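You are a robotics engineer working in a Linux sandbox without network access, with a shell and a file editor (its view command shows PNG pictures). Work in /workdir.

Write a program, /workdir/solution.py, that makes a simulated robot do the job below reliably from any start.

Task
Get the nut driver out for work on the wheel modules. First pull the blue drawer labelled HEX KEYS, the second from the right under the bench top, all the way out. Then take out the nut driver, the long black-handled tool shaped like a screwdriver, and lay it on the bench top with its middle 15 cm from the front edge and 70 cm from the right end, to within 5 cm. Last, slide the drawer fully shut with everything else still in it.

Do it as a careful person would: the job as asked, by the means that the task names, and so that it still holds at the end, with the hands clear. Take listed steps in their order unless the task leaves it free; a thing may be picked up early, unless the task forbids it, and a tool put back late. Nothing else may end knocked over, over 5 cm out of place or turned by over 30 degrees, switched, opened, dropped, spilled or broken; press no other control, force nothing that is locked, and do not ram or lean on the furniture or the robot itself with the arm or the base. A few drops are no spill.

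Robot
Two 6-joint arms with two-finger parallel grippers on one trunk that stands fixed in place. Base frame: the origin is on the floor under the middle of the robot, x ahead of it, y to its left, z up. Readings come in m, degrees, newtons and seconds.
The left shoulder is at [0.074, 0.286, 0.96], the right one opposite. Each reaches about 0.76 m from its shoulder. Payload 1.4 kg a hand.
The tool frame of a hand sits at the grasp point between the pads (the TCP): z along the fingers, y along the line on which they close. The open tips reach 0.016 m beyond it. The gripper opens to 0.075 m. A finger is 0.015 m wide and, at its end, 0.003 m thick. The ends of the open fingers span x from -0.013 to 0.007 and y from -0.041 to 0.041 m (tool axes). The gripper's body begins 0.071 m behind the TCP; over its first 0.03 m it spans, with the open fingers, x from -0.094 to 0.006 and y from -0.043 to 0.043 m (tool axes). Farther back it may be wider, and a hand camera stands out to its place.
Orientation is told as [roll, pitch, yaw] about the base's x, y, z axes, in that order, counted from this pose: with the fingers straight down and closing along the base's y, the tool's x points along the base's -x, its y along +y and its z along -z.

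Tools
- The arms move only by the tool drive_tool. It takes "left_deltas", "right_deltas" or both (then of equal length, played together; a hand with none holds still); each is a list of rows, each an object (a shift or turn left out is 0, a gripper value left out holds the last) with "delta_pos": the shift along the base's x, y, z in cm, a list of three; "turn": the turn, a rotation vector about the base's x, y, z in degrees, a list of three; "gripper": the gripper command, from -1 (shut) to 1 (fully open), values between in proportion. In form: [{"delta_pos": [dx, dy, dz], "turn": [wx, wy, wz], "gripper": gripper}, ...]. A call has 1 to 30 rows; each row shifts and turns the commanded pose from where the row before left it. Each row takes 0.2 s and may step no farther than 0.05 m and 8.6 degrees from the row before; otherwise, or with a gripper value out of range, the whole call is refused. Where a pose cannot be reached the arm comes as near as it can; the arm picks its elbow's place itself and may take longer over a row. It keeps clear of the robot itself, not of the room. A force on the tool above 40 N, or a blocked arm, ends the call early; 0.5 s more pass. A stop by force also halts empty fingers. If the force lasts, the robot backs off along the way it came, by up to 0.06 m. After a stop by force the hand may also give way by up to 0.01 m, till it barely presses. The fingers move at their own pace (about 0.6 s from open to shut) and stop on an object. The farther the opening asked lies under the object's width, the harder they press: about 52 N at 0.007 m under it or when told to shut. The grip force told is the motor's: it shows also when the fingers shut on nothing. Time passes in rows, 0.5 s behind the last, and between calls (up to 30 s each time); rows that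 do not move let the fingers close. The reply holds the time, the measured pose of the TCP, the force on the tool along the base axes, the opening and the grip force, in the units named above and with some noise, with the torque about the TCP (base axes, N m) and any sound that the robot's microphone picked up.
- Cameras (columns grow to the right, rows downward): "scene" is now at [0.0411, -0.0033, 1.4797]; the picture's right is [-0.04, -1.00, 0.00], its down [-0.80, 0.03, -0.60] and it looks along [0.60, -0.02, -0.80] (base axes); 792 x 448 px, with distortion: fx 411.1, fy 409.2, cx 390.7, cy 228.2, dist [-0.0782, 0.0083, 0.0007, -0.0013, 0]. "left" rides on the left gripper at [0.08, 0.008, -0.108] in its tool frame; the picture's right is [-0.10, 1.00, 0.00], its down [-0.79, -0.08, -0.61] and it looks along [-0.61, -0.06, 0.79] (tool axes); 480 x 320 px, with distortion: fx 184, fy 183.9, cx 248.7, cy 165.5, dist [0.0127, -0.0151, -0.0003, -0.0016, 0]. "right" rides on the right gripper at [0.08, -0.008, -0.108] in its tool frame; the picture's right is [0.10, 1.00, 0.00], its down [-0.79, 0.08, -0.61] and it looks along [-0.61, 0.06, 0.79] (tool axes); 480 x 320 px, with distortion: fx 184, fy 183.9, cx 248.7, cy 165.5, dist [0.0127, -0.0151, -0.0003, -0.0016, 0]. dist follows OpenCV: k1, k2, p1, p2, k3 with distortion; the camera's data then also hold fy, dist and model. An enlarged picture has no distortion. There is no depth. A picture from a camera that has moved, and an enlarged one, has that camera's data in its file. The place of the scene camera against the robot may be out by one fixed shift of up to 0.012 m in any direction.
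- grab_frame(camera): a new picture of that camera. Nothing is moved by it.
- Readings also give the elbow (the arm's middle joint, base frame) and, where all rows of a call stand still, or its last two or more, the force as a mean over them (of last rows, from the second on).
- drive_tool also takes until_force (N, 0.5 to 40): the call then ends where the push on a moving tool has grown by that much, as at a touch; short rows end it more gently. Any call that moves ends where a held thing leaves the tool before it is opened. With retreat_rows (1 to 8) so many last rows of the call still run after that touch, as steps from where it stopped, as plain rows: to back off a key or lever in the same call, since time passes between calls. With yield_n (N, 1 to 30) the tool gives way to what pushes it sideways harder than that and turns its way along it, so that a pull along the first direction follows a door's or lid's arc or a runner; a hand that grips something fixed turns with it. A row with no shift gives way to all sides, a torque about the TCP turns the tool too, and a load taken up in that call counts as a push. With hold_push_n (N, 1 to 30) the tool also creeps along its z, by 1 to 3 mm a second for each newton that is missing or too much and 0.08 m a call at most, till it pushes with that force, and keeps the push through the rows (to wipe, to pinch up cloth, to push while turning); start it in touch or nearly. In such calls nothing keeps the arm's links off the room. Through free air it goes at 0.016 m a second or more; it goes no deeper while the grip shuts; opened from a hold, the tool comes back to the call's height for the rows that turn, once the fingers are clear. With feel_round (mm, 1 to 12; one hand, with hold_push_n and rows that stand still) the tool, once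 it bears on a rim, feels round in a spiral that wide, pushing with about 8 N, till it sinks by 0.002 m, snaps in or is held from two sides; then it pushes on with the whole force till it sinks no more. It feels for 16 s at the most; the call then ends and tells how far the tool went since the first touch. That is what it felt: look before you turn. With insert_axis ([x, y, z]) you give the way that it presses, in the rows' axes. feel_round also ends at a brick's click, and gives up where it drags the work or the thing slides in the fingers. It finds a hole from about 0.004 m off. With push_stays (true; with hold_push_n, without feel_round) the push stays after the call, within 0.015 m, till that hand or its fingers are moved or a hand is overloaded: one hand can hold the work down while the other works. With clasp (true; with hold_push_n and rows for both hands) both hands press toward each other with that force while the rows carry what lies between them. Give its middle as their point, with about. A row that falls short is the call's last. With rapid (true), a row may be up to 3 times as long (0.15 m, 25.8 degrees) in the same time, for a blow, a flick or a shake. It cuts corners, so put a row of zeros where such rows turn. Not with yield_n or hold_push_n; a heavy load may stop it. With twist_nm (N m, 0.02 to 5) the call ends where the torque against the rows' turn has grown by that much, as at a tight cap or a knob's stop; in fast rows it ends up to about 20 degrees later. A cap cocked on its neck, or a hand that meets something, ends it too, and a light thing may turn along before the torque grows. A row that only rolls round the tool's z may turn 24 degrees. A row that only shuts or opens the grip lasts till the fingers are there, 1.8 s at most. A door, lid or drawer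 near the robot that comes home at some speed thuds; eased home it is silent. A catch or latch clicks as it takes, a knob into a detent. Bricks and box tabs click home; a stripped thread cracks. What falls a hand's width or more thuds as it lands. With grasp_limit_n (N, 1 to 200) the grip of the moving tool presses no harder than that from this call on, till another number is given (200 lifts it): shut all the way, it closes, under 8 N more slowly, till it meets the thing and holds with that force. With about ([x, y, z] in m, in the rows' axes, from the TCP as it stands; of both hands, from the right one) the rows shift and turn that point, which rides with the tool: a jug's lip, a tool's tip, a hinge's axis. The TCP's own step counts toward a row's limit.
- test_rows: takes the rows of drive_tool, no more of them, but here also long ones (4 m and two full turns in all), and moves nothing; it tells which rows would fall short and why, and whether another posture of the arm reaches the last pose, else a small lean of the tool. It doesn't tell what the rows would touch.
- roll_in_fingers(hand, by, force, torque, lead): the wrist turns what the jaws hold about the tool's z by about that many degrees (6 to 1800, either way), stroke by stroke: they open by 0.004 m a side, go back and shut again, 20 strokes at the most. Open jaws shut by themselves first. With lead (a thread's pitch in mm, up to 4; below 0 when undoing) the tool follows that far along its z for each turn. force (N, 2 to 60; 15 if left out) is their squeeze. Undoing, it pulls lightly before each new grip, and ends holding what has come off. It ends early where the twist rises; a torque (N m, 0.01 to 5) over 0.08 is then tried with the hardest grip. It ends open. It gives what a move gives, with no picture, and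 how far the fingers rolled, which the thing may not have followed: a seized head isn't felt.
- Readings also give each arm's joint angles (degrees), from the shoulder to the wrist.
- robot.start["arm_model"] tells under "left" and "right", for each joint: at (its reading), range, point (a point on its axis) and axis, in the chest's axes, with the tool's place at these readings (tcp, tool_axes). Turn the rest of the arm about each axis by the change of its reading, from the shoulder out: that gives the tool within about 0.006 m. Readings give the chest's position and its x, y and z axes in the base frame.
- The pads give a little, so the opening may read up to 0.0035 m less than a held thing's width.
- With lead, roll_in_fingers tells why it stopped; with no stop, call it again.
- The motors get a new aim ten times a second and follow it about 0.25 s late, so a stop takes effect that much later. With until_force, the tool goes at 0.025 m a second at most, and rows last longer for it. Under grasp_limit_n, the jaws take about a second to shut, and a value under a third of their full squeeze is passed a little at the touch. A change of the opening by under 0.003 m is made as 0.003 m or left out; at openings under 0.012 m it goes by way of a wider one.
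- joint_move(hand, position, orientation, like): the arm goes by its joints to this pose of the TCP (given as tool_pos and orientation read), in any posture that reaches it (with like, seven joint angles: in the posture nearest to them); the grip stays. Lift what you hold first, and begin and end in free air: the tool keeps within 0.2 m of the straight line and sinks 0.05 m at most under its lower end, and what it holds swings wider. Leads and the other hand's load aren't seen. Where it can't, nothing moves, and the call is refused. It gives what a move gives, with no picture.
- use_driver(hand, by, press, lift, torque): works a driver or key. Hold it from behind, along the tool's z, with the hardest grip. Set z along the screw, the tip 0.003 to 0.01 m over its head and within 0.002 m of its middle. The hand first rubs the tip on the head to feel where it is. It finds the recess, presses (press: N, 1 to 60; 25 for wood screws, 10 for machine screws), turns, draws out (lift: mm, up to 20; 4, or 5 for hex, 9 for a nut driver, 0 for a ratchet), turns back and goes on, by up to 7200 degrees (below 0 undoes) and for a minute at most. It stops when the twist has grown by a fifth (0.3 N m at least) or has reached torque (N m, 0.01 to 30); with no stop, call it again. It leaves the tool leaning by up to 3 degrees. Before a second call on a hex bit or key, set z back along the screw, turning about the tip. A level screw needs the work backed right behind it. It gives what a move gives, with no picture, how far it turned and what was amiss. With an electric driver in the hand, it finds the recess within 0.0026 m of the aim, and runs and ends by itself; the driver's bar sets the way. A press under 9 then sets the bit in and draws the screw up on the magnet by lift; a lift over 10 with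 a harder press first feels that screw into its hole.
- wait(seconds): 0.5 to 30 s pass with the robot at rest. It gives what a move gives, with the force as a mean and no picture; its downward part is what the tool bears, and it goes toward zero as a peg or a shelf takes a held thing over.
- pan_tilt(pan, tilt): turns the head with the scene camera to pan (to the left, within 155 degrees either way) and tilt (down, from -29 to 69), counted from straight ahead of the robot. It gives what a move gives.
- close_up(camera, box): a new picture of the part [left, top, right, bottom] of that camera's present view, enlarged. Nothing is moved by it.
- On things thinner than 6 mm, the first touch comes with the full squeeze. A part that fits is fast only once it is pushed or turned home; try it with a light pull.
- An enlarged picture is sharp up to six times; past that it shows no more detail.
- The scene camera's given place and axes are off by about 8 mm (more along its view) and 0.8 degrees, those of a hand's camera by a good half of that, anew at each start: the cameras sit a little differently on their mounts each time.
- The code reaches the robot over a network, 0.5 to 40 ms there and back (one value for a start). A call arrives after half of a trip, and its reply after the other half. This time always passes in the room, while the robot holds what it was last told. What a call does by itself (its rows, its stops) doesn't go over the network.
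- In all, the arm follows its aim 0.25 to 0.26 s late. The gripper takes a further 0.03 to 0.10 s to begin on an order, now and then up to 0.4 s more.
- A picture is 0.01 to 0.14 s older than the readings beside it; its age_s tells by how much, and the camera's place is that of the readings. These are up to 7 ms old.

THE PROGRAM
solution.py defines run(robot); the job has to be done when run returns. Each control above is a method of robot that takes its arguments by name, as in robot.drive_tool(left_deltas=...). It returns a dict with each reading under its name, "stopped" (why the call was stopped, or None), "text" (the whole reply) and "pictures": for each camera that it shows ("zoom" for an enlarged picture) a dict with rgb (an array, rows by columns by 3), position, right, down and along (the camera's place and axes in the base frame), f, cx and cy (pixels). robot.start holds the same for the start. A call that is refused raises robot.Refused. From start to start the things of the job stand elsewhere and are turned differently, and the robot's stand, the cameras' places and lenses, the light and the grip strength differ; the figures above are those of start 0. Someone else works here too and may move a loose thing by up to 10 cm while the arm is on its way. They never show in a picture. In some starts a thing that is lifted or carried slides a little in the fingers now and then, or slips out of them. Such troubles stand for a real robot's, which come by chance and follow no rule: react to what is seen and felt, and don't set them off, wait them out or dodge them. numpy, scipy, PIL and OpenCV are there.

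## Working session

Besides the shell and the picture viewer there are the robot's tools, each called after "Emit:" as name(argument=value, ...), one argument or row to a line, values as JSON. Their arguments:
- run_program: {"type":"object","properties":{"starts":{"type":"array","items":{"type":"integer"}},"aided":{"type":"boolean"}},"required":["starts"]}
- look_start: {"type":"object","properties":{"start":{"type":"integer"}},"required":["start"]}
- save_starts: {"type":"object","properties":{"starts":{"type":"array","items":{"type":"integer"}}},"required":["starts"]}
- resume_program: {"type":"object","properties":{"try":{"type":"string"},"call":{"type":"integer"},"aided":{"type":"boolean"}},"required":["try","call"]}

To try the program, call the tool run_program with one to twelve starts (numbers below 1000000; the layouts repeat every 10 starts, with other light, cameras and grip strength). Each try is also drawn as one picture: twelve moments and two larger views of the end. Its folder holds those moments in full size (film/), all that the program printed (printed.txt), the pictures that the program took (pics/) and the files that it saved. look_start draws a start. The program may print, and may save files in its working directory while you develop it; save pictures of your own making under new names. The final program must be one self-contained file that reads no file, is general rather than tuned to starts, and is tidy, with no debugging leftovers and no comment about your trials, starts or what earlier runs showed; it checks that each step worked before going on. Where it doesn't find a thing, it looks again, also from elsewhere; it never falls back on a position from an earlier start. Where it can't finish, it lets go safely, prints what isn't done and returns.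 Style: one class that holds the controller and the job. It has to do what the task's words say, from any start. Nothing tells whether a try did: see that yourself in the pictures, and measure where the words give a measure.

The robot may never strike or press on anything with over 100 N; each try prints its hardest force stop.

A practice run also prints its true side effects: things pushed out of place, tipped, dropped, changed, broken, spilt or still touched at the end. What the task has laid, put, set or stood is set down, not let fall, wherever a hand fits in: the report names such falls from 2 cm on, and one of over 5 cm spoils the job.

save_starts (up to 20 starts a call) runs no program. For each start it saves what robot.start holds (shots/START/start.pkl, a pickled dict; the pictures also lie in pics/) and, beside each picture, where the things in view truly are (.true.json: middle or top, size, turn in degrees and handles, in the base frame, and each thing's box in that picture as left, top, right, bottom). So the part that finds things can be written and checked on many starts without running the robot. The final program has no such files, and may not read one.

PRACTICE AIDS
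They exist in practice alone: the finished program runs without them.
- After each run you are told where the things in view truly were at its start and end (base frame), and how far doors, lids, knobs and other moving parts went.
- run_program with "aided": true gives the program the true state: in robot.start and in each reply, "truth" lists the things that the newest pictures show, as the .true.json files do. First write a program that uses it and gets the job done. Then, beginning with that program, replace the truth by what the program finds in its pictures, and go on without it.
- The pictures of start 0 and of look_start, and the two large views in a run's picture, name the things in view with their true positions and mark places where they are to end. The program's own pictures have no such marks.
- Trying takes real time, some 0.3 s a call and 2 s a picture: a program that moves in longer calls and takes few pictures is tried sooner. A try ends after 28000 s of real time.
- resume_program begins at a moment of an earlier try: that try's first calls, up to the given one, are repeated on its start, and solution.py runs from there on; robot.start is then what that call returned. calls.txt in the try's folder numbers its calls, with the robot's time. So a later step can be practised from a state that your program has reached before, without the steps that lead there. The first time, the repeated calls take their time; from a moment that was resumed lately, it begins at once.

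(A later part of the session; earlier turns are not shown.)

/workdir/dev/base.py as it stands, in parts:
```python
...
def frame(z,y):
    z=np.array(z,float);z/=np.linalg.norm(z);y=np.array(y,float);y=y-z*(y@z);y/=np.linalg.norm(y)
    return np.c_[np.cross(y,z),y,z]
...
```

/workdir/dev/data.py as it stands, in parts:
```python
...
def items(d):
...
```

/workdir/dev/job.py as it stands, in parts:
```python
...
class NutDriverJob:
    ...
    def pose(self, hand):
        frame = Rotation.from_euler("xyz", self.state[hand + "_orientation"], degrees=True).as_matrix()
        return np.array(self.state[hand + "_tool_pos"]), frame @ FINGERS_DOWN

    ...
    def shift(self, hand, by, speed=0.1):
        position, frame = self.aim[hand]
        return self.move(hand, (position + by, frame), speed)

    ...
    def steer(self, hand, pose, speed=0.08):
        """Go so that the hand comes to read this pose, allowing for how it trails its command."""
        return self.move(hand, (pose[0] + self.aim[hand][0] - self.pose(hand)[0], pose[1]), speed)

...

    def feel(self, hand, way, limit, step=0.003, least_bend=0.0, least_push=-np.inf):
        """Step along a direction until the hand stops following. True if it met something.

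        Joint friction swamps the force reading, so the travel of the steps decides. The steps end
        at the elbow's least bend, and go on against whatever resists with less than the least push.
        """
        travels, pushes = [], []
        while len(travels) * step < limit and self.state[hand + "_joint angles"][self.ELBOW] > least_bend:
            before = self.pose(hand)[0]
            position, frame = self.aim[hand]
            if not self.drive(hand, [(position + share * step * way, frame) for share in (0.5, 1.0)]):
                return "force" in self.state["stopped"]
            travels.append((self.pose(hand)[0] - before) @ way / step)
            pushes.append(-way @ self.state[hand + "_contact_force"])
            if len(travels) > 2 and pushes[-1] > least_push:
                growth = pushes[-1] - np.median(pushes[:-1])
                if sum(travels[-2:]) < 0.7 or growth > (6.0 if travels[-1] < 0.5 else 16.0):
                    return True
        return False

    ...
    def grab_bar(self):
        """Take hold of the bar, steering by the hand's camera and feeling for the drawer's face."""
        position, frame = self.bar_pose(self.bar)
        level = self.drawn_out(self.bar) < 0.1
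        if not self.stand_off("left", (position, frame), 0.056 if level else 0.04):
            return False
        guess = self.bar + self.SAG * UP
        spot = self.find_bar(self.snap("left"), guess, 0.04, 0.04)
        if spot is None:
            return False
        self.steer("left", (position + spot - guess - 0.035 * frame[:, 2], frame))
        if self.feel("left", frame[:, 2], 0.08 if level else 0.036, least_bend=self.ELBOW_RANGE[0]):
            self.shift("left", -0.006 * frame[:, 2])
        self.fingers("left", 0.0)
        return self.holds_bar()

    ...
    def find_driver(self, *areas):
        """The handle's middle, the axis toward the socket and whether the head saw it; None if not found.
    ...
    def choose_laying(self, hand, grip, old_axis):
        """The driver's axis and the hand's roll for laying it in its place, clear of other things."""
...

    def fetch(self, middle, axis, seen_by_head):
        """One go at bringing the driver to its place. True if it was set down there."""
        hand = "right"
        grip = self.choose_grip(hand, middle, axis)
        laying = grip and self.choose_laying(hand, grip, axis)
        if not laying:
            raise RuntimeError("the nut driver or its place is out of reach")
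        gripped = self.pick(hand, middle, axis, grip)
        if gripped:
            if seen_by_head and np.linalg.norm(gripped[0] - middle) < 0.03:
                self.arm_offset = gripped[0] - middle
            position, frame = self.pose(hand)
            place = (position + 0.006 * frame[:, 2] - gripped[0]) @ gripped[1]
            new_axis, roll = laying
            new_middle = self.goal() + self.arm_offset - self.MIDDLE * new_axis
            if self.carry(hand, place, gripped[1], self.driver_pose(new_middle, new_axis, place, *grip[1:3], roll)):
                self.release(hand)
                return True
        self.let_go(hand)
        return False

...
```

Emit:
run_program(
  starts=[120,128],
  aided=true,
)

```text
start 120: the program ran to its end; ended at 286 s after 221 calls; force stops 0; side effects: none; picture: runs/041_start120/film.png
truly, at the start (base frame, m): hex key drawer middle [0.849, -0.29, 0.71], slid to 0.0 (shut 0.0, open 0.4); workbench right end top [0.46, -0.629, 0.86], turned -135.0 degrees; flanged bearing middle [0.516, -0.7, 0.864], turned -55.0 degrees; flanged bearing middle [0.495, -0.742, 0.864], turned -35.0 degrees; spur gear middle [0.583, -0.654, 0.866], turned 173.0 degrees; wiring drawer middle [0.471, -0.668, 0.71], slid to 0.0 (shut 0.0, open 0.4); square tube middle [0.446, -0.848, 0.873], turned -133.0 degrees
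truly, at the end (base frame, m): hex key drawer middle [0.849, -0.29, 0.71], slid to -0.0 (shut 0.0, open 0.4); nut driver middle [0.651, -0.401, 0.875], turned -89.0 degrees; flanged bearing middle [0.516, -0.7, 0.864], turned -55.0 degrees; flanged bearing middle [0.495, -0.742, 0.864], turned -35.0 degrees; spur gear middle [0.583, -0.654, 0.866], turned 173.0 degrees; wiring drawer middle [0.471, -0.668, 0.71], slid to 0.0 (shut 0.0, open 0.4); square tube middle [0.446, -0.848, 0.873], turned -133.0 degrees
truly, parts that move: hex key drawer slides from 0 (shut) to 400 (open) mm: 0 at the start, 0 to 400 on the way, -0 at the end; wiring drawer slides from 0 (shut) to 400 (open) mm: 0 at the start, 0 to 0 on the way, 0 at the end
Done: the nut driver lies in its place and the drawer is shut.

start 128: the program ran to its end; ended at 286 s after 222 calls; force stops 2, the hardest at 88 N; side effects: none; picture: runs/041_start128/film.png
truly, at the start (base frame, m): hex key drawer middle [0.813, -0.255, 0.71], slid to 0.0 (shut 0.0, open 0.4); workbench right end top [0.424, -0.594, 0.86], turned -135.0 degrees
truly, at the end (base frame, m): hex key drawer middle [0.813, -0.255, 0.71], slid to -0.0 (shut 0.0, open 0.4); nut driver middle [0.607, -0.339, 0.875], turned -77.0 degrees; workbench right end top [0.424, -0.594, 0.86], turned -135.0 degrees; flanged bearing middle [0.481, -0.665, 0.864], turned -55.0 degrees; flanged bearing middle [0.46, -0.707, 0.864], turned -35.0 degrees; spur gear middle [0.548, -0.619, 0.866], turned 173.0 degrees; wiring drawer middle [0.435, -0.633, 0.71], slid to 0.0 (shut 0.0, open 0.4); square tube middle [0.41, -0.813, 0.873], turned -133.0 degrees; big spur gear middle [0.629, -0.566, 0.866], turned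 9.0 degrees; wash tub middle [0.552, -0.757, 0.895], turned -135.0 degrees
truly, parts that move: hex key drawer slides from 0 (shut) to 400 (open) mm: 0 at the start, 0 to 400 on the way, -0 at the end; wiring drawer slides from 0 (shut) to 400 (open) mm: 0 at the start, 0 to 0 on the way, 0 at the end
Done: the nut driver lies in its place and the drawer is shut.
```

```bash
cd /workdir && cp dev/job.py solution.py; grep -n '!!' runs/041_start128/log.txt | cut -c1-330; echo; grep -n -E '^\.+(fetch|pick|carry|choose_grip|choose_laying|find_driver|sight_handle|let_go|grab_bar|press|slide)|goal' runs/041_start128/log.txt | cut -c1-260
```

```text
38:  !! #25 stopped in row 2 (left hand): the force on the tool passed its limit at 88 N (the readings are from after the stop); the commanded pose is now the measured one | stopped
66:  !! #47 stopped in row 4 (left hand): the force on the tool passed its limit at 40 N (the readings are from after the stop); the commanded pose is now the measured one | stopped

17:eye [0. 0. 0.] corner [ 0.008 -0.732  0.   ] yaw -45.68464840343921 goal [ 0.614 -0.35   0.875]
25:eye [0.    0.    0.012] corner [ 0.009 -0.744  0.   ] yaw -45.68464840343921 goal [ 0.614 -0.363  0.875]
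42:.grab_bar() -> True  [#27 0.4s]
48:.slide_drawer([-0.699  0.716 -0.   ],0.388) -> True  [#32 0.1s]
82:.find_driver(([ 0.563 -0.013  0.704],0.236,0.240)) -> ([0.472 0.047 0.704],[ 0.706 -0.708  0.   ],True)  [#55 1.3s]
83:..choose_grip(right,[0.472 0.047 0.704],[ 0.706 -0.708  0.   ]) -> (0.010,-1,0,10)  [#55 1.2s]
85:..choose_laying(right,(0.010,-1,0,10),[ 0.706 -0.708  0.   ]) -> ([-0.012 -1.     0.   ],25)  [#57 1.0s]
96:...sight_handle(right,[0.472 0.047 0.704],[ 0.706 -0.708  0.   ],(0.010,-1,0,10)) -> ([0.461 0.087 0.704],[ 0.737 -0.676 -0.   ])  [#63 0.6s]
117:..pick(right,[0.472 0.047 0.704],[ 0.706 -0.708  0.   ],(0.010,-1,0,10)) -> ([0.461 0.087 0.704],[ 0.737 -0.676 -0.   ])  [#81 0.7s]
152:..carry(right,0.011,[ 0.737 -0.676 -0.   ],([ 0.612 -0.313  0.892],z[ 0.42 -0.01 -0.91])) -> True  [#102 0.6s]
161:.fetch([0.472 0.047 0.704],[ 0.706 -0.708  0.   ],True) -> True  [#107 3.7s]
165:.find_driver(([ 0.614 -0.363  0.875],0.200,0.300),([ 0.563 -0.013  0.704],0.236,0.240)) -> ([ 0.619 -0.322  0.875],[-0.077 -0.997 -0.   ],True)  [#109 0.9s]
179:.grab_bar_again(([0.338 0.18  0.73 ],z[ 0.26 -0.27 -0.93])) -> True  [#117 0.3s]
185:.slide_drawer([ 0.699 -0.716  0.   ],0.384) -> True  [#122 0.1s]
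240:.press_drawer() -> True  [#169 0.9s]
252:.choose_grip(right,[ 0.648 -0.23   0.875],[ 0.068 -0.998 -0.   ]) -> (0.010,-1,0,30)  [#173 1.4s]
255:.choose_laying(right,(0.010,-1,0,30),[ 0.068 -0.998 -0.   ]) -> ([ 0.247 -0.969  0.   ],25)  [#175 0.8s]
266:..sight_handle(right,[ 0.648 -0.23   0.875],[ 0.068 -0.998 -0.   ],(0.010,-1,0,30)) -> ([ 0.648 -0.203  0.875],[ 0.061 -0.998  0.   ])  [#181 0.6s]
282:.pick(right,[ 0.648 -0.23   0.875],[ 0.068 -0.998 -0.   ],(0.010,-1,0,30)) -> ([ 0.648 -0.203  0.875],[ 0.061 -0.998  0.   ])  [#194 0.6s]
317:.carry(right,0.010,[ 0.061 -0.998  0.   ],([ 0.599 -0.288  0.892],z[ 0.41  0.1  -0.91])) -> True  [#215 0.5s]
```

```bash
cd /workdir && grep -n -E '^\.+(fetch|pick|carry|choose_grip|choose_laying|find_driver|sight_handle|handle_below)|goal|HELD (gripped|end)' runs/041_start120/log.txt | cut -c1-260
```

```text
17:eye [0. 0. 0.] corner [ 0.049 -0.798  0.   ] yaw -45.3333289252777 goal [ 0.652 -0.412  0.875]
25:eye [ 0.     0.    -0.017] corner [ 0.048 -0.778  0.   ] yaw -45.3333289252777 goal [ 0.651 -0.392  0.875]
84:.find_driver(([ 0.6   -0.041  0.704],0.235,0.240)) -> ([0.513 0.015 0.704],[ 0.706 -0.709  0.   ],True)  [#59 1.4s]
85:..choose_grip(right,[0.513 0.015 0.704],[ 0.706 -0.709  0.   ]) -> (0.010,1,0,10)  [#59 1.5s]
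87:..choose_laying(right,(0.010,1,0,10),[ 0.706 -0.709  0.   ]) -> ([-0.006 -1.     0.   ],30)  [#61 0.9s]
93:....handle_below(right,[0.513 0.015 0.716],[ 0.706 -0.709  0.   ],0.060) -> ([0.495 0.056 0.716],[ 0.684 -0.729  0.   ])  [#65 0.2s]
97:....handle_below(right,[0.495 0.056 0.716],[ 0.684 -0.729  0.   ],0.025) -> ([0.488 0.058 0.716],[ 0.71  -0.705  0.   ])  [#67 0.2s]
98:...sight_handle(right,[0.513 0.015 0.704],[ 0.706 -0.709  0.   ],(0.010,1,0,10)) -> ([0.482 0.059 0.704],[ 0.71  -0.705  0.   ])  [#67 0.6s]
121:..pick(right,[0.513 0.015 0.704],[ 0.706 -0.709  0.   ],(0.010,1,0,10)) -> ([0.482 0.059 0.704],[ 0.71  -0.705  0.   ])  [#87 0.7s]
124:HELD gripped tcp [-0.28   0.901  0.711] handle in tool [0.014 0.006 0.006] axis in tool [ 1.     0.019 -0.002] tilt 0 gap 0.0336
155:..carry(right,0.010,[ 0.71  -0.705  0.   ],([ 0.648 -0.342  0.892],z[ 0.5  -0.   -0.87])) -> True  [#107 0.6s]
158:HELD end tcp [0.11  0.734 0.892] handle in tool [-0.001  0.006  0.011] axis in tool [1.    0.019 0.011] tilt 19 gap 0.0336
164:.fetch([0.513 0.015 0.704],[ 0.706 -0.709  0.   ],True) -> True  [#112 4.0s]
168:.find_driver(([ 0.651 -0.392  0.875],0.200,0.300),([ 0.6   -0.041  0.704],0.235,0.240)) -> ([ 0.657 -0.366  0.875],[ 0.008 -1.    -0.   ],True)  [#114 0.9s]
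169:..choose_grip(right,[ 0.657 -0.366  0.875],[ 0.008 -1.    -0.   ]) -> (0.010,1,0,30)  [#114 1.6s]
172:..choose_laying(right,(0.010,1,0,30),[ 0.008 -1.    -0.   ]) -> ([-0.006 -1.     0.   ],30)  [#116 0.8s]
178:....handle_below(right,[ 0.657 -0.366  0.887],[ 0.008 -1.    -0.   ],0.060) -> ([ 0.661 -0.334  0.887],[-0.096 -0.995  0.   ])  [#120 0.2s]
182:....handle_below(right,[ 0.661 -0.334  0.887],[-0.096 -0.995  0.   ],0.025) -> ([ 0.658 -0.334  0.887],[-0.055 -0.998 -0.   ])  [#122 0.1s]
183:...sight_handle(right,[ 0.657 -0.366  0.875],[ 0.008 -1.    -0.   ],(0.010,1,0,30)) -> ([ 0.656 -0.334  0.875],[-0.055 -0.998 -0.   ])  [#122 0.5s]
201:..pick(right,[ 0.657 -0.366  0.875],[ 0.008 -1.    -0.   ],(0.010,1,0,30)) -> ([ 0.656 -0.334  0.875],[-0.055 -0.998 -0.   ])  [#137 0.6s]
204:HELD gripped tcp [0.119 0.74  0.892] handle in tool [-0.002  0.006  0.016] axis in tool [ 0.999 -0.029  0.017] tilt 1 gap 0.0328
233:..carry(right,0.008,[-0.055 -0.998 -0.   ],([ 0.648 -0.34   0.892],z[ 0.5  -0.   -0.87])) -> True  [#155 0.5s]
236:HELD end tcp [0.109 0.735 0.895] handle in tool [-0.005  0.006  0.018] axis in tool [ 0.999 -0.034  0.014] tilt 2 gap 0.0328
242:.fetch([ 0.657 -0.366  0.875],[ 0.008 -1.    -0.   ],True) -> True  [#160 3.8s]
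246:.find_driver(([ 0.651 -0.392  0.875],0.200,0.300),([ 0.6   -0.041  0.704],0.235,0.240)) -> ([ 0.657 -0.361  0.875],[ 0.027 -1.    -0.   ],True)  [#162 0.8s]
```

```bash
cd /workdir && sed -n 26,72p runs/041_start128/log.txt | cut -c1-250
```

```text
choose_bar_grip() -> None  [#16 0.1s]
grip (-1, 0, 68)
      #17 t24.6 l n1 [0.22, 0.4501, 1.0204] [11.0, -11.6, -0.9] F [2.4, 0.1, 1.1] g 0.0559 q [-35 -18   0 110  72  92 -35]
      #18 t31.1 l n29 [0.5529, -0.0471, 0.912] [69.8, -0.4, -135.2] F [-1.2, 1.1, 1.0] g 0.0559 q [ 37  39   0 107 -36  82 -92]
      #19 t33.3 l n8 [0.5729, -0.0693, 0.7662] [70.1, -0.4, -135.5] F [-2.4, 3.5, 4.3] g 0.0559 q [ 38  68   0  93 -51  82 -92]
      #20 grab_frame {'camera': 'left'}
..find_bar({pic},[ 0.644 -0.102  0.736],0.040,0.040) -> [ 0.64  -0.109  0.742]  [#20 0.1s]
      #21 t35.1 l n6 [0.6023, -0.1137, 0.7567] [71.0, 0.1, -136.0] F [-4.9, 5.1, 3.8] g 0.0559 q [ 40  77   0  73 -41  84 -92]
      #22 t36.1 l n2 [0.603, -0.114, 0.754] [70.6, 0.2, -135.7] F [-9.9, 8.3, 5.8] g 0.0559 q [ 40  78   0  73 -41  84 -92]
      #23 t37.1 l n2 [0.6036, -0.1136, 0.7493] [69.9, 0.4, -135.0] F [-9.2, 10.2, 7.2] g 0.0559 q [ 40  78   0  72 -40  85 -92]
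      #24 t38.0 l n2 [0.6046, -0.1128, 0.745] [69.1, 0.6, -134.4] F [-20.5, 17.0, 11.7] g 0.0559 q [ 40  79   0  71 -39  86 -92]
      #25 t39.4 l n2 [0.6267, -0.108, 0.7361] [50.3, 7.0, -132.8] F [-18.7, 9.0, 15.8] g 0.0554 q [ 40  83   0  47   0  92 -97]
  !! #25 stopped in row 2 (left hand): the force on the tool passed its limit at 88 N (the readings are from after the stop); the commanded pose is now the measured one | stopped
..feel(left,[ 0.656 -0.672 -0.342],0.080) -> True  [#25 0.0s]
      #26 t40.1 l n1 [0.6124, -0.1016, 0.7256] [57.2, 4.9, -131.5] F [7.6, -7.0, -5.6] g 0.0561 q [ 40  80   0  62 -19  91 -95]
      #27 t41.2 l n1 [0.618, -0.1103, 0.744] [62.5, -1.2, -128.9] F [8.1, -7.1, -0.2] g 0.0103 q [ 40  79   0  62 -24  90 -88]
.grab_bar() -> True  [#27 0.4s]
      #28 t43.2 l n7 [0.5616, -0.0546, 0.7444] [66.6, -3.9, -132.7] F [9.7, -9.3, -1.1] g 0.0101 q [ 38  68   0  96 -50  84 -88]
      #29 t45.1 l n7 [0.5084, -0.0029, 0.7399] [57.1, -3.9, -133.3] F [8.5, -6.7, -2.3] g 0.0101 q [ 36  56   0 115 -48  82 -91]
      #30 t47.1 l n7 [0.4561, 0.0511, 0.7354] [47.2, -3.2, -132.5] F [6.3, -4.3, -2.4] g 0.0103 q [ 35  46   0 130 -43  82 -93]
      #31 t49.0 l n7 [0.4058, 0.1048, 0.7316] [37.6, -2.6, -132.0] F [8.0, -6.2, -6.6] g 0.0103 q [ 32  38   0 141 -36  82 -96]
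      #32 t51.0 l n7 [0.3531, 0.1606, 0.7282] [33.4, -2.1, -131.7] F [8.7, -4.7, -7.5] g 0.0103 q [  28   33    0  156  -41   81 -100]
.slide_drawer([-0.699  0.716 -0.   ],0.388) -> True  [#32 0.1s]
      #33 t51.9 l n2 [0.3497, 0.1659, 0.7275] [33.9, -2.0, -131.5] F [6.3, -6.9, -4.7] g 0.0103 q [  28   33    0  157  -43   81 -100]
      #34 t52.8 l n2 [0.3487, 0.1669, 0.7275] [34.0, -2.0, -131.5] F [7.1, -7.8, -5.5] g 0.0103 q [  28   33    0  158  -44   81 -100]
      #35 t53.7 l n2 [0.3481, 0.1674, 0.7278] [34.0, -2.0, -131.5] F [6.5, -8.4, -6.4] g 0.0103 q [  28   33    0  158  -44   81 -101]
      #36 t54.7 l n2 [0.3471, 0.1691, 0.7277] [34.2, -2.0, -131.5] F [5.3, -8.5, -7.5] g 0.0103 q [  27   33    0  158  -44   80 -101]
      #37 t55.6 l n2 [0.3457, 0.1704, 0.7277] [34.2, -2.0, -131.5] F [6.9, -9.2, -7.5] g 0.0103 q [  27   33    0  159  -45   80 -101]
      #38 t56.5 l n2 [0.3446, 0.1716, 0.7276] [34.2, -2.1, -131.6] F [6.1, -8.8, -7.8] g 0.0103 q [  27   33    0  159  -45   80 -101]
      #39 t57.4 l n2 [0.3431, 0.1731, 0.7275] [34.3, -2.0, -131.6] F [7.1, -8.3, -7.0] g 0.0103 q [  27   33    0  160  -46   80 -101]
      #40 t58.4 l n2 [0.3422, 0.1744, 0.7275] [34.3, -2.1, -131.6] F [7.1, -8.6, -7.2] g 0.0103 q [  26   33    0  160  -46   80 -102]
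      #41 t59.3 l n2 [0.3409, 0.1754, 0.7276] [34.3, -2.0, -131.6] F [7.7, -8.0, -7.6] g 0.0103 q [  26   33    0  160  -47   80 -102]
      #42 t60.2 l n2 [0.3399, 0.1766, 0.7275] [34.4, -2.0, -131.6] F [6.5, -8.1, -7.5] g 0.0103 q [  26   33    0  161  -47   80 -102]
      #43 t61.1 l n2 [0.3366, 0.1802, 0.7274] [34.0, -2.1, -131.7] F [6.8, -7.0, -8.9] g 0.0106 q [  26   33    0  161  -47   80 -102]
      #44 t62.0 l n2 [0.336, 0.1809, 0.7273] [34.0, -2.1, -131.7] F [7.1, -8.3, -7.4] g 0.0103 q [  26   33    0  162  -47   79 -102]
      #45 t63.0 l n2 [0.3355, 0.1813, 0.7272] [34.0, -2.1, -131.7] F [8.5, -10.5, -9.1] g 0.0103 q [  26   33    0  162  -47   79 -102]
      #46 t63.9 l n2 [0.3357, 0.1814, 0.727] [34.1, -2.1, -131.7] F [11.8, -11.5, -11.4] g 0.0103 q [  25   33    0  162  -48   79 -102]
..feel(left,[-0.699  0.716 -0.   ],0.090,0.002) -> True  [#46 0.1s]
.pull_to_stop() -> True  [#46 0.1s]
      #47 t65.1 l n4 [0.3385, 0.1801, 0.7296] [39.4, -2.0, -131.6] F [2.3, -0.4, -1.0] g 0.0103 q [  25   38    0  164  -60   78 -102]
  !! #47 stopped in row 4 (left hand): the force on the tool passed its limit at 40 N (the readings are from after the stop); the commanded pose is now the measured one | stopped
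      #48 t66.1 l n1 [0.3374, 0.1801, 0.7294] [39.2, -2.1, -131.6] F [0.7, -0.7, 0.2] g 0.0405 q [  25   38    0  164  -60   78 -102]
      #49 t67.8 l n6 [0.3138, 0.1998, 0.7844] [20.3, -1.0, -135.3] F [-0.2, 1.6, -1.9] g 0.0405 q [  26    5    0  156    0   82 -108]
      #50 t70.3 l n9 [0.3189, 0.1983, 0.9509] [35.9, 6.1, -134.8] F [-1.9, 1.8, -2.9] g 0.0405 q [  26  -34    0  146   31   84 -108]
      #51 t76.7 l n29 [0.2176, 0.4501, 1.017] [10.5, -12.0, -1.8] F [-0.5, -2.0, -1.4] g 0.0405 q [-36 -18   0 112  71  91 -37]
.park(left) -> None  [#51 0.3s]
      truth driver [0.506, 0.025, 0.704] [[0.457, 0.072, 0.704]] -44.0 0
```

```bash
cd /workdir && cat > dev/feels.py <<'E'
import re,sys,glob,numpy as np
num=lambda s:np.array([float(x) for x in re.findall(r'-?\d+\.?\d*(?:e-?\d+)?',s)])
inw=np.array([1,-1,0])/2**.5
kind=sys.argv[1]
for f in sorted(sum((glob.glob('runs/%s_*/log.txt'%p) for p in sys.argv[2:]),[])):
    rows=[]
    for ln in open(f):
        m=re.match(r'\s+#(\d+) t([\d.]+) (\w) n(\d+) (\[.*?\]) (\[.*?\]) F (\[.*?\])',ln)
        if m: rows.append((m[3],int(m[4]),num(m[5]),num(m[6]),num(m[7])))
        m=re.match(r'\.+feel\((\w+),(\[.*?\]),([\d.]+)',ln)
        if m:
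            way=num(m[2]); k=0
            while k<len(rows) and rows[-1-k][1]==2: k+=1
            seg=rows[-k-1:]
            if kind=='grab' and m[1]=='left' and way@inw>0.85:
                tr=[(b[2]-a[2])@inw/(0.003*(way@inw)) for a,b in zip(seg,seg[1:])]
                free=[tr[i]+tr[i-1] for i in range(2,len(tr)-3)]
                print(f[5:17],'n',k,'minfree %.2f'%min(free,default=9),'tr',np.round(tr[-4:],2),'push',np.round([-way@r[4] for r in seg[-4:]]),'roll',[r[3][0] for r in seg[-3:]])
            if kind=='press' and m[1]=='right' and way@inw>0.95:
                print(f[5:17],'n',k,'push',np.round([-way@r[4] for r in seg[-5:]]),'roll',[float(r[3][0]) for r in (seg[0],*seg[-3:])])
            rows=[]
E
python3 dev/feels.py grab '02[89]' '03*' '04*' | sed 's/np.float64//g' | tail -45
```

```text
030_start104 n 20 minfree 1.83 tr [0.65 1.18 0.9  0.45] push [ 6.  7. 14. 23.] roll [(70.8), (70.8), (71.5)]
030_start105 n 11 minfree 1.81 tr [0.8  0.88 1.1  0.28] push [ 6.  6.  6. 14.] roll [(-70.9), (-70.9), (-71.0)]
030_start107 n 16 minfree 1.68 tr [0.83 1.15 0.33 0.13] push [ 9. 12. 13. 21.] roll [(-70.8), (-70.9), (-71.2)]
030_start114 n 22 minfree 1.68 tr [1.03 0.75 0.4  0.63] push [15. 14. 17. 28.] roll [(70.7), (71.1), (71.9)]
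030_start114 n 21 minfree 1.66 tr [0.95 1.03 0.75 0.5 ] push [ 7.  8. 22. 23.] roll [(72.7), (72.7), (73.1)]
030_start116 n 12 minfree 1.66 tr [0.98 1.13 0.48 0.1 ] push [ 6.  6. 10. 23.] roll [(70.8), (70.8), (70.9)]
030_start118 n 7 minfree 1.68 tr [1.23 0.8  0.58 0.  ] push [11.  7. 14. 26.] roll [(70.8), (70.8), (70.8)]
037_start104 n 20 minfree 1.83 tr [0.83 0.9  0.95 0.38] push [ 6. 16. 18. 23.] roll [(70.7), (70.8), (71.5)]
037_start109 n 11 minfree 1.81 tr [0.93 1.05 0.65 0.13] push [ 6.  7. 14. 24.] roll [(70.9), (70.8), (71.0)]
037_start111 n 16 minfree 1.73 tr [0.81 1.02 0.53 0.2 ] push [10.  8. 21. 27.] roll [(-71.1), (-71.3), (-72.0)]
037_start112 n 13 minfree 1.81 tr [0.98 0.95 0.55 0.2 ] push [ 6. 11. 13. 17.] roll [(-70.8), (-70.9), (-71.3)]
037_start114 n 22 minfree 1.78 tr [1.13 0.6  0.45 0.48] push [14. 18. 18. 36.] roll [(70.9), (71.4), (72.2)]
037_start116 n 11 minfree 1.53 tr [1.2  0.95 1.13 0.5 ] push [ 6.  6.  7. 16.] roll [(70.9), (70.9), (70.9)]
037_start118 n 7 minfree 1.91 tr [ 1.05  0.75  0.53 -0.03] push [ 8.  7. 14. 27.] roll [(70.7), (70.7), (70.7)]
037_start47/ n 13 minfree 1.81 tr [1.04 1.1  1.04 0.31] push [ 8.  8.  7. 19.] roll [(-70.8), (-70.9), (-71.2)]
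038_start104 n 21 minfree 1.81 tr [0.98 0.8  0.55 0.4 ] push [ 7. 10. 21. 27.] roll [(70.8), (71.5), (72.3)]
038_start107 n 14 minfree 1.70 tr [0.94 1.17 0.76 0.28] push [ 7. 14. 13. 13.] roll [(-71.2), (-71.2), (-71.4)]
038_start109 n 11 minfree 1.86 tr [1.23 1.   0.6  0.15] push [ 7. 13. 14. 29.] roll [(70.8), (70.8), (71.0)]
038_start114 n 22 minfree 1.73 tr [0.9  0.55 0.58 0.38] push [ 8. 15. 15. 28.] roll [(70.7), (71.4), (72.0)]
038_start118 n 6 minfree 1.86 tr [0.93 1.05 0.88 0.53] push [ 6.  7.  7. 14.] roll [(70.8), (70.7), (70.8)]
038_start47/ n 12 minfree 1.81 tr [0.78 1.15 0.43 0.05] push [ 9.  6. 15. 28.] roll [(70.8), (70.9), (71.1)]
039_start105 n 11 minfree 1.88 tr [1.18 0.85 0.78 0.05] push [ 6.  5.  7. 18.] roll [(-70.8), (-70.8), (-71.0)]
039_start109 n 12 minfree 1.68 tr [1.09 0.99 1.07 0.23] push [13.  7.  8. 19.] roll [(-71.0), (-71.0), (-71.3)]
039_start47/ n 13 minfree 1.81 tr [0.99 1.22 0.64 0.18] push [ 6. 10. 12. 21.] roll [(-71.1), (-71.1), (-71.4)]
041_start120 n 1 minfree 9.00 tr [1.37] push [12. 15.] roll [(71.3), (71.2)]
041_start128 n 4 minfree 9.00 tr [0.25 0.05 0.05 4.34] push [14. 15. 29. 24.] roll [(69.9), (69.1), (50.3)]
```

```bash
cd /workdir && python3 dev/feels.py press '03[5-9]' '04*' | tail -24
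```

```text
037_start104 n 47 push [19. 20. 21. 21. 22.] roll [-71.0, -70.2, -70.2, -70.1]
037_start111 n 48 push [17. 19. 19. 20. 23.] roll [-71.2, -70.9, -70.9, -70.9]
037_start112 n 53 push [18. 19. 20. 20. 23.] roll [-71.4, -71.0, -71.0, -71.0]
037_start114 n 56 push [20. 22. 22. 21. 24.] roll [-70.8, -68.4, -68.2, -68.0]
037_start116 n 45 push [18. 20. 20. 22. 22.] roll [-71.3, -70.3, -70.2, -70.2]
037_start118 n 36 push [19. 20. 20. 21. 23.] roll [-70.7, -69.7, -69.6, -69.6]
037_start47/ n 42 push [18. 20. 20. 21. 23.] roll [-71.2, -71.0, -71.0, -71.0]
038_start104 n 48 push [18. 19. 20. 21. 22.] roll [-71.3, -70.3, -70.2, -70.1]
038_start107 n 44 push [19. 20. 20. 21. 23.] roll [-70.9, -70.8, -70.8, -70.8]
038_start109 n 35 push [17. 18. 20. 22. 22.] roll [-71.2, -70.9, -70.9, -70.9]
038_start114 n 55 push [19. 20. 20. 20. 22.] roll [-71.2, -69.1, -69.0, -68.7]
038_start118 n 30 push [19. 20. 21. 21. 23.] roll [-71.6, -70.5, -70.4, -70.3]
038_start47/ n 39 push [20. 20. 22. 22. 24.] roll [-71.3, -71.0, -71.0, -71.0]
039_start105 n 40 push [19. 21. 22. 21. 23.] roll [-71.5, -71.5, -71.6, -71.5]
039_start109 n 45 push [19. 18. 21. 22. 24.] roll [-71.2, -70.9, -70.9, -70.9]
039_start47/ n 41 push [17. 20. 20. 21. 23.] roll [-71.1, -70.9, -70.9, -70.9]
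041_start120 n 26 push [20. 20. 22. 22. 23.] roll [-71.8, -70.4, -70.4, -70.4]
041_start128 n 32 push [20. 20. 21. 22. 22.] roll [-70.9, -68.4, -68.2, -68.0]
```

```bash
cd /workdir && cat > dev/offs.py <<'E'
import re,sys,glob,numpy as np
np.set_printoptions(precision=1,suppress=True)
num=lambda s:np.array([float(x) for x in re.findall(r'-?\d+\.?\d*(?:e-?\d+)?',s)])
R=[]
for f in sorted(sum((glob.glob('runs/%s_*/log.txt'%p) for p in sys.argv[1:]),[])):
    goal=off=aimed=None
    for ln in open(f):
        if ln.startswith('eye'): goal=num(ln.split('goal')[1])
        m=re.match(r'\.+pick\(right,(\[.*?\]),.* -> \((\[.*?\])',ln)
        if m: off=num(m[2])-num(m[1]); z=num(m[1])[2]
        m=re.match(r'\.+choose_laying.* -> \((\[.*?\]),(-?\d+)',ln)
        if m: ax=num(m[1])
        m=re.match(r'\.+carry\(right,([-\d.]+),\[.*?\],\((\[.*?\]),z(\[.*?\])\)\) -> True',ln)
        if m: aimed=num(m[2])+0.006*num(m[3])+(0.06-float(m[1]))*ax
        m=re.match(r'\.*find_driver.* -> \((\[.*?\]),(\[.*?\]),True',ln)
        if m and aimed is not None:
            seen=num(m[1])+0.06*num(m[2]); ideal=aimed-seen; aimed=None
            if seen[2]>0.8: R.append((f[5:17],z,off[:2],ideal[:2]))
last={}
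for r in R: last[(r[0][4:],r[1]>0.8)]=r
for on_bench in (False,True):
    Q=[r for k,r in last.items() if k[1]==on_bench]
    O=np.array([r[2] for r in Q]); I=np.array([r[3] for r in Q]); n=np.linalg.norm(O,axis=1,keepdims=True)
    print('bench' if on_bench else 'drawer',len(Q),'offset cm',np.sort(100*n[:,0]))
    for name,A in [('none',0*O),('reject3',O*(n<0.03))]+[('clip%.1f'%(100*c),O*np.minimum(1,c/n)) for c in (0.02,0.03,0.04,0.06)]+[('gain%.1f'%g,g*O) for g in (0.5,0.7)]:
        e=100*np.linalg.norm(A-I,axis=1); print('  ',name,'mean %.1f'%e.mean(),'worst',np.sort(e)[-4:])
E
python3 dev/offs.py '01*' '02*' '03*' '04*'
```

```text
drawer 12 offset cm [0.1 0.4 0.9 1.1 1.3 1.6 1.8 1.8 1.9 2.4 4.1 5.4]
   none mean 1.4 worst [2.  2.1 2.4 3.5]
   reject3 mean 1.7 worst [2.1 2.4 2.5 3.5]
   clip2.0 mean 1.4 worst [1.9 2.1 2.1 2.5]
   clip3.0 mean 1.5 worst [1.9 2.1 2.4 2.5]
   clip4.0 mean 1.6 worst [2.1 2.1 2.4 2.5]
   clip6.0 mean 1.7 worst [2.3 2.4 2.5 2.6]
   gain0.5 mean 1.2 worst [1.5 1.5 1.5 2.3]
   gain0.7 mean 1.3 worst [1.5 1.6 1.7 2.4]
bench 3 offset cm [0.5 2.7 3.2]
   none mean 2.0 worst [0.6 2.4 3. ]
   reject3 mean 1.3 worst [0.3 0.7 3. ]
   clip2.0 mean 0.8 worst [0.4 0.7 1.2]
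   clip3.0 mean 0.5 worst [0.3 0.7 0.7]
   clip4.0 mean 0.6 worst [0.3 0.7 0.8]
   clip6.0 mean 0.6 worst [0.3 0.7 0.8]
   gain0.5 mean 1.0 worst [0.6 1.1 1.5]
   gain0.7 mean 0.7 worst [0.6 0.6 1. ]
```

```bash
cd /workdir && python3 - <<'E'
s=open('dev/job.py').read()
def rep(a,b):
    global s
    assert s.count(a)==1,(s.count(a),a)
    s=s.replace(a,b)
rep('''    def feel(self, hand, way, limit, step=0.003, least_bend=0.0, least_push=-np.inf):
        """Step along a direction until the hand stops following. True if it met something.

        Joint friction swamps the force reading, so the travel of the steps decides. The steps end
        at the elbow's least bend, and go on against whatever resists with less than the least push.
        """
        travels, pushes = [], []
''','''    def feel(self, hand, way, limit, step=0.003, normal=None, least_bend=0.0, least_push=-np.inf):
        """Step along a direction until the hand stops following. True if it met something.

        Joint friction swamps the force reading, so the travel of the steps decides; given the normal
        of the surface ahead, sliding along that surface is no travel. The steps end at the elbow's
        least bend, and go on against whatever resists with less than the least push.
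        """
        normal = way if normal is None else normal
        travels, pushes = [], []
''')
rep('''(self.pose(hand)[0] - before) @ way / step)''','''(self.pose(hand)[0] - before) @ normal / (step * way @ normal))''')
rep('''        self.steer("left", (position + spot - guess - 0.035 * frame[:, 2], frame))
        if self.feel("left", frame[:, 2], 0.08 if level else 0.036, least_bend=self.ELBOW_RANGE[0]):
            self.shift("left", -0.006 * frame[:, 2])
''','''        short, beyond, normal = (0.06, 0.045, self.axes[:, 0]) if level else (0.035, 0.001, None)
        self.steer("left", (position + spot - guess - short * frame[:, 2], frame))
        if self.feel("left", frame[:, 2], short + beyond, 0.002, normal, least_bend=self.ELBOW_RANGE[0]):
            self.shift("left", -0.006 * frame[:, 2])
''')
rep('''            if seen_by_head and np.linalg.norm(gripped[0] - middle) < 0.03:
                self.arm_offset = gripped[0] - middle
''','''            if seen_by_head:
                self.note_offset(middle, gripped[0])
''')
rep('''    def fetch(self, middle, axis, seen_by_head):
''','''    def note_offset(self, seen, found):
        """Note how far the arm and the head disagree. Half of what shows in the drawer holds on the top too."""
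        offset = (found - seen) * (1.0 if seen[2] > self.TOP_Z else 0.5)
        self.arm_offset = offset * 0.04 / max(np.linalg.norm(offset), 0.04)

    def fetch(self, middle, axis, seen_by_head):
''')
open('dev/job.py','w').write(s)
E
sed -i 's/(0.003\*(way@inw))/(STEP*(way@inw))/; s/^kind=sys.argv\[1\]/kind=sys.argv[1]; STEP=0.002/' dev/feels.py
python3 -m pyflakes dev/job.py 2>/dev/null; cat dev/job.py dev/hook.py > solution.py
```

```text
(no output)
```

Emit:
run_program(
  starts=[120,128,127,114,123,118],
  aided=true,
)

```text
start 120: the program ran to its end; ended at 252 s after 176 calls; force stops 0; side effects: none; picture: runs/042_start120/film.png
truly, at the start (base frame, m): hex key drawer middle [0.849, -0.29, 0.71], slid to 0.0 (shut 0.0, open 0.4); workbench right end top [0.46, -0.629, 0.86], turned -135.0 degrees; flanged bearing middle [0.516, -0.7, 0.864], turned -55.0 degrees; flanged bearing middle [0.495, -0.742, 0.864], turned -35.0 degrees; spur gear middle [0.583, -0.654, 0.866], turned 173.0 degrees; wiring drawer middle [0.471, -0.668, 0.71], slid to 0.0 (shut 0.0, open 0.4); square tube middle [0.446, -0.848, 0.873], turned -133.0 degrees
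truly, at the end (base frame, m): hex key drawer middle [0.849, -0.29, 0.71], slid to -0.0 (shut 0.0, open 0.4); nut driver middle [0.653, -0.353, 0.875], turned 58.0 degrees; flanged bearing middle [0.516, -0.7, 0.864], turned -55.0 degrees; flanged bearing middle [0.495, -0.742, 0.864], turned -35.0 degrees; spur gear middle [0.583, -0.654, 0.866], turned 173.0 degrees; wiring drawer middle [0.471, -0.668, 0.71], slid to 0.0 (shut 0.0, open 0.4); square tube middle [0.446, -0.848, 0.873], turned -133.0 degrees
truly, parts that move: hex key drawer slides from 0 (shut) to 400 (open) mm: 0 at the start, 0 to 400 on the way, -0 at the end; wiring drawer slides from 0 (shut) to 400 (open) mm: 0 at the start, 0 to 0 on the way, 0 at the end
Done: the nut driver lies in its place and the drawer is shut.

start 128: the program ran to its end; ended at 241 s after 174 calls; force stops 0; side effects: none; picture: runs/042_start128/film.png
truly, at the start (base frame, m): hex key drawer middle [0.813, -0.255, 0.71], slid to 0.0 (shut 0.0, open 0.4); workbench right end top [0.424, -0.594, 0.86], turned -135.0 degrees
truly, at the end (base frame, m): hex key drawer middle [0.813, -0.255, 0.71], slid to -0.0 (shut 0.0, open 0.4); nut driver middle [0.615, -0.342, 0.875], turned 60.0 degrees; flanged bearing middle [0.481, -0.665, 0.864], turned -55.0 degrees; flanged bearing middle [0.46, -0.707, 0.864], turned -35.0 degrees; spur gear middle [0.548, -0.619, 0.866], turned 173.0 degrees; wiring drawer middle [0.435, -0.633, 0.71], slid to 0.0 (shut 0.0, open 0.4); square tube middle [0.41, -0.813, 0.873], turned -133.0 degrees; big spur gear middle [0.629, -0.566, 0.866], turned 9.0 degrees; wash tub middle [0.552, -0.757, 0.895], turned -135.0 degrees
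truly, parts that move: hex key drawer slides from 0 (shut) to 400 (open) mm: 0 at the start, 0 to 400 on the way, -0 at the end; wiring drawer slides from 0 (shut) to 400 (open) mm: 0 at the start, 0 to 0 on the way, 0 at the end
Done: the nut driver lies in its place and the drawer is shut.

start 127: the program ran to its end; ended at 295 s after 224 calls; force stops 0; side effects: none; picture: runs/042_start127/film.png
truly, at the start (base frame, m): hex key drawer middle [0.778, -0.29, 0.71], slid to 0.0 (shut 0.0, open 0.4); workbench right end top [0.389, -0.629, 0.86], turned -135.0 degrees; flanged bearing middle [0.446, -0.7, 0.864], turned -55.0 degrees; flanged bearing middle [0.424, -0.742, 0.864], turned -35.0 degrees; spur gear middle [0.513, -0.654, 0.866], turned 173.0 degrees; wiring drawer middle [0.4, -0.668, 0.71], slid to 0.0 (shut 0.0, open 0.4); square tube middle [0.375, -0.848, 0.873], turned -133.0 degrees; big spur gear middle [0.594, -0.601, 0.866], turned 9.0 degrees; wash tub middle [0.516, -0.792, 0.895], turned -135.0 degrees
truly, at the end (base frame, m): hex key drawer middle [0.778, -0.29, 0.71], slid to -0.0 (shut 0.0, open 0.4); nut driver middle [0.558, -0.394, 0.875], turned -88.0 degrees; workbench right end top [0.389, -0.629, 0.86], turned -135.0 degrees; flanged bearing middle [0.446, -0.7, 0.864], turned -55.0 degrees; flanged bearing middle [0.424, -0.742, 0.864], turned -35.0 degrees; spur gear middle [0.513, -0.654, 0.866], turned 173.0 degrees; wiring drawer middle [0.4, -0.668, 0.71], slid to 0.0 (shut 0.0, open 0.4); big spur gear middle [0.594, -0.601, 0.866], turned 9.0 degrees; square tube middle [0.375, -0.848, 0.873], turned -133.0 degrees; red wire spool middle [0.46, -0.672, 0.714], turned -135.0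 degrees; wash tub middle [0.516, -0.792, 0.895], turned -135.0 degrees; white wire spool middle [0.347, -0.785, 0.714], turned -135.0 degrees; black wire spool middle [0.424, -0.749, 0.714], turned -135.0 degrees
truly, parts that move: hex key drawer slides from 0 (shut) to 400 (open) mm: 0 at the start, 0 to 393.1 on the way, -0 at the end; wiring drawer slides from 0 (shut) to 400 (open) mm: 0 at the start, 0 to 0 on the way, 0 at the end
Done: the nut driver lies in its place and the drawer is shut.

start 114: the program ran to its end; ended at 309 s after 247 calls; force stops 0; side effects: none; picture: runs/042_start114/film.png
truly, at the start (base frame, m): hex key drawer middle [0.814, -0.255, 0.71], slid to 0.0 (shut 0.0, open 0.4); workbench right end top [0.424, -0.594, 0.86], turned -135.0 degrees; flanged bearing middle [0.481, -0.665, 0.864], turned -55.0 degrees; flanged bearing middle [0.46, -0.707, 0.864], turned -35.0 degrees; spur gear middle [0.548, -0.619, 0.866], turned 173.0 degrees; wiring drawer middle [0.435, -0.633, 0.71], slid to 0.0 (shut 0.0, open 0.4); square tube middle [0.41, -0.813, 0.873], turned -133.0 degrees; big spur gear middle [0.629, -0.566, 0.866], turned 9.0 degrees; wash tub middle [0.552, -0.756, 0.895], turned -135.0 degrees
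truly, at the end (base frame, m): hex key drawer middle [0.814, -0.255, 0.71], slid to -0.0 (shut 0.0, open 0.4); nut driver middle [0.628, -0.33, 0.875], turned -119.0 degrees; flanged bearing middle [0.481, -0.665, 0.864], turned -55.0 degrees; flanged bearing middle [0.46, -0.707, 0.864], turned -35.0 degrees; spur gear middle [0.548, -0.619, 0.866], turned 173.0 degrees; wiring drawer middle [0.435, -0.633, 0.71], slid to 0.0 (shut 0.0, open 0.4); square tube middle [0.41, -0.813, 0.873], turned -133.0 degrees; big spur gear middle [0.629, -0.566, 0.866], turned 9.0 degrees; wash tub middle [0.552, -0.756, 0.895], turned -135.0 degrees
truly, parts that move: hex key drawer slides from 0 (shut) to 400 (open) mm: 0 at the start, 0 to 400 on the way, -0 at the end; wiring drawer slides from 0 (shut) to 400 (open) mm: 0 at the start, 0 to 0 on the way, 0 at the end
Done: the nut driver lies in its place and the drawer is shut.

start 123: the program ran to its end; ended at 280 s after 213 calls; force stops 0; side effects: none; picture: runs/042_start123/film.png
truly, at the start (base frame, m): hex key drawer middle [0.849, -0.29, 0.71], slid to 0.0 (shut 0.0, open 0.4); workbench right end top [0.46, -0.629, 0.86], turned -135.0 degrees
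truly, at the end (base frame, m): hex key drawer middle [0.849, -0.29, 0.71], slid to -0.0 (shut 0.0, open 0.4); nut driver middle [0.636, -0.392, 0.875], turned 64.0 degrees; flanged bearing middle [0.516, -0.7, 0.864], turned -55.0 degrees; flanged bearing middle [0.495, -0.742, 0.864], turned -35.0 degrees; spur gear middle [0.583, -0.654, 0.866], turned 173.0 degrees; wiring drawer middle [0.471, -0.668, 0.71], slid to 0.0 (shut 0.0, open 0.4); square tube middle [0.446, -0.848, 0.873], turned -133.0 degrees
truly, parts that move: hex key drawer slides from 0 (shut) to 400 (open) mm: 0 at the start, 0 to 400 on the way, -0 at the end; wiring drawer slides from 0 (shut) to 400 (open) mm: 0 at the start, 0 to 0 on the way, 0 at the end
Done: the nut driver lies in its place and the drawer is shut.

start 118: the program ran to its end; ended at 249 s after 183 calls; force stops 0; side effects: none; picture: runs/042_start118/film.png
truly, at the start (base frame, m): hex key drawer middle [0.814, -0.255, 0.71], slid to 0.0 (shut 0.0, open 0.4); workbench right end top [0.424, -0.594, 0.86], turned -135.0 degrees; flanged bearing middle [0.481, -0.665, 0.864], turned -55.0 degrees; flanged bearing middle [0.46, -0.707, 0.864], turned -35.0 degrees; spur gear middle [0.548, -0.619, 0.866], turned 173.0 degrees; wiring drawer middle [0.435, -0.633, 0.71], slid to 0.0 (shut 0.0, open 0.4); square tube middle [0.41, -0.813, 0.873], turned -133.0 degrees; big spur gear middle [0.629, -0.566, 0.866], turned 9.0 degrees; wash tub middle [0.552, -0.756, 0.895], turned -135.0 degrees
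truly, at the end (base frame, m): hex key drawer middle [0.814, -0.255, 0.71], slid to -0.0 (shut 0.0, open 0.4); nut driver middle [0.617, -0.321, 0.875], turned 62.0 degrees; flanged bearing middle [0.481, -0.665, 0.864], turned -55.0 degrees; flanged bearing middle [0.46, -0.707, 0.864], turned -35.0 degrees; spur gear middle [0.548, -0.619, 0.866], turned 173.0 degrees; wiring drawer middle [0.435, -0.633, 0.71], slid to 0.0 (shut 0.0, open 0.4); square tube middle [0.41, -0.813, 0.873], turned -133.0 degrees; big spur gear middle [0.629, -0.566, 0.866], turned 9.0 degrees; wash tub middle [0.552, -0.756, 0.895], turned -135.0 degrees
truly, parts that move: hex key drawer slides from 0 (shut) to 400 (open) mm: 0 at the start, 0 to 400 on the way, -0 at the end; wiring drawer slides from 0 (shut) to 400 (open) mm: 0 at the start, 0 to 0 on the way, 0 at the end
Done: the nut driver lies in its place and the drawer is shut.
```

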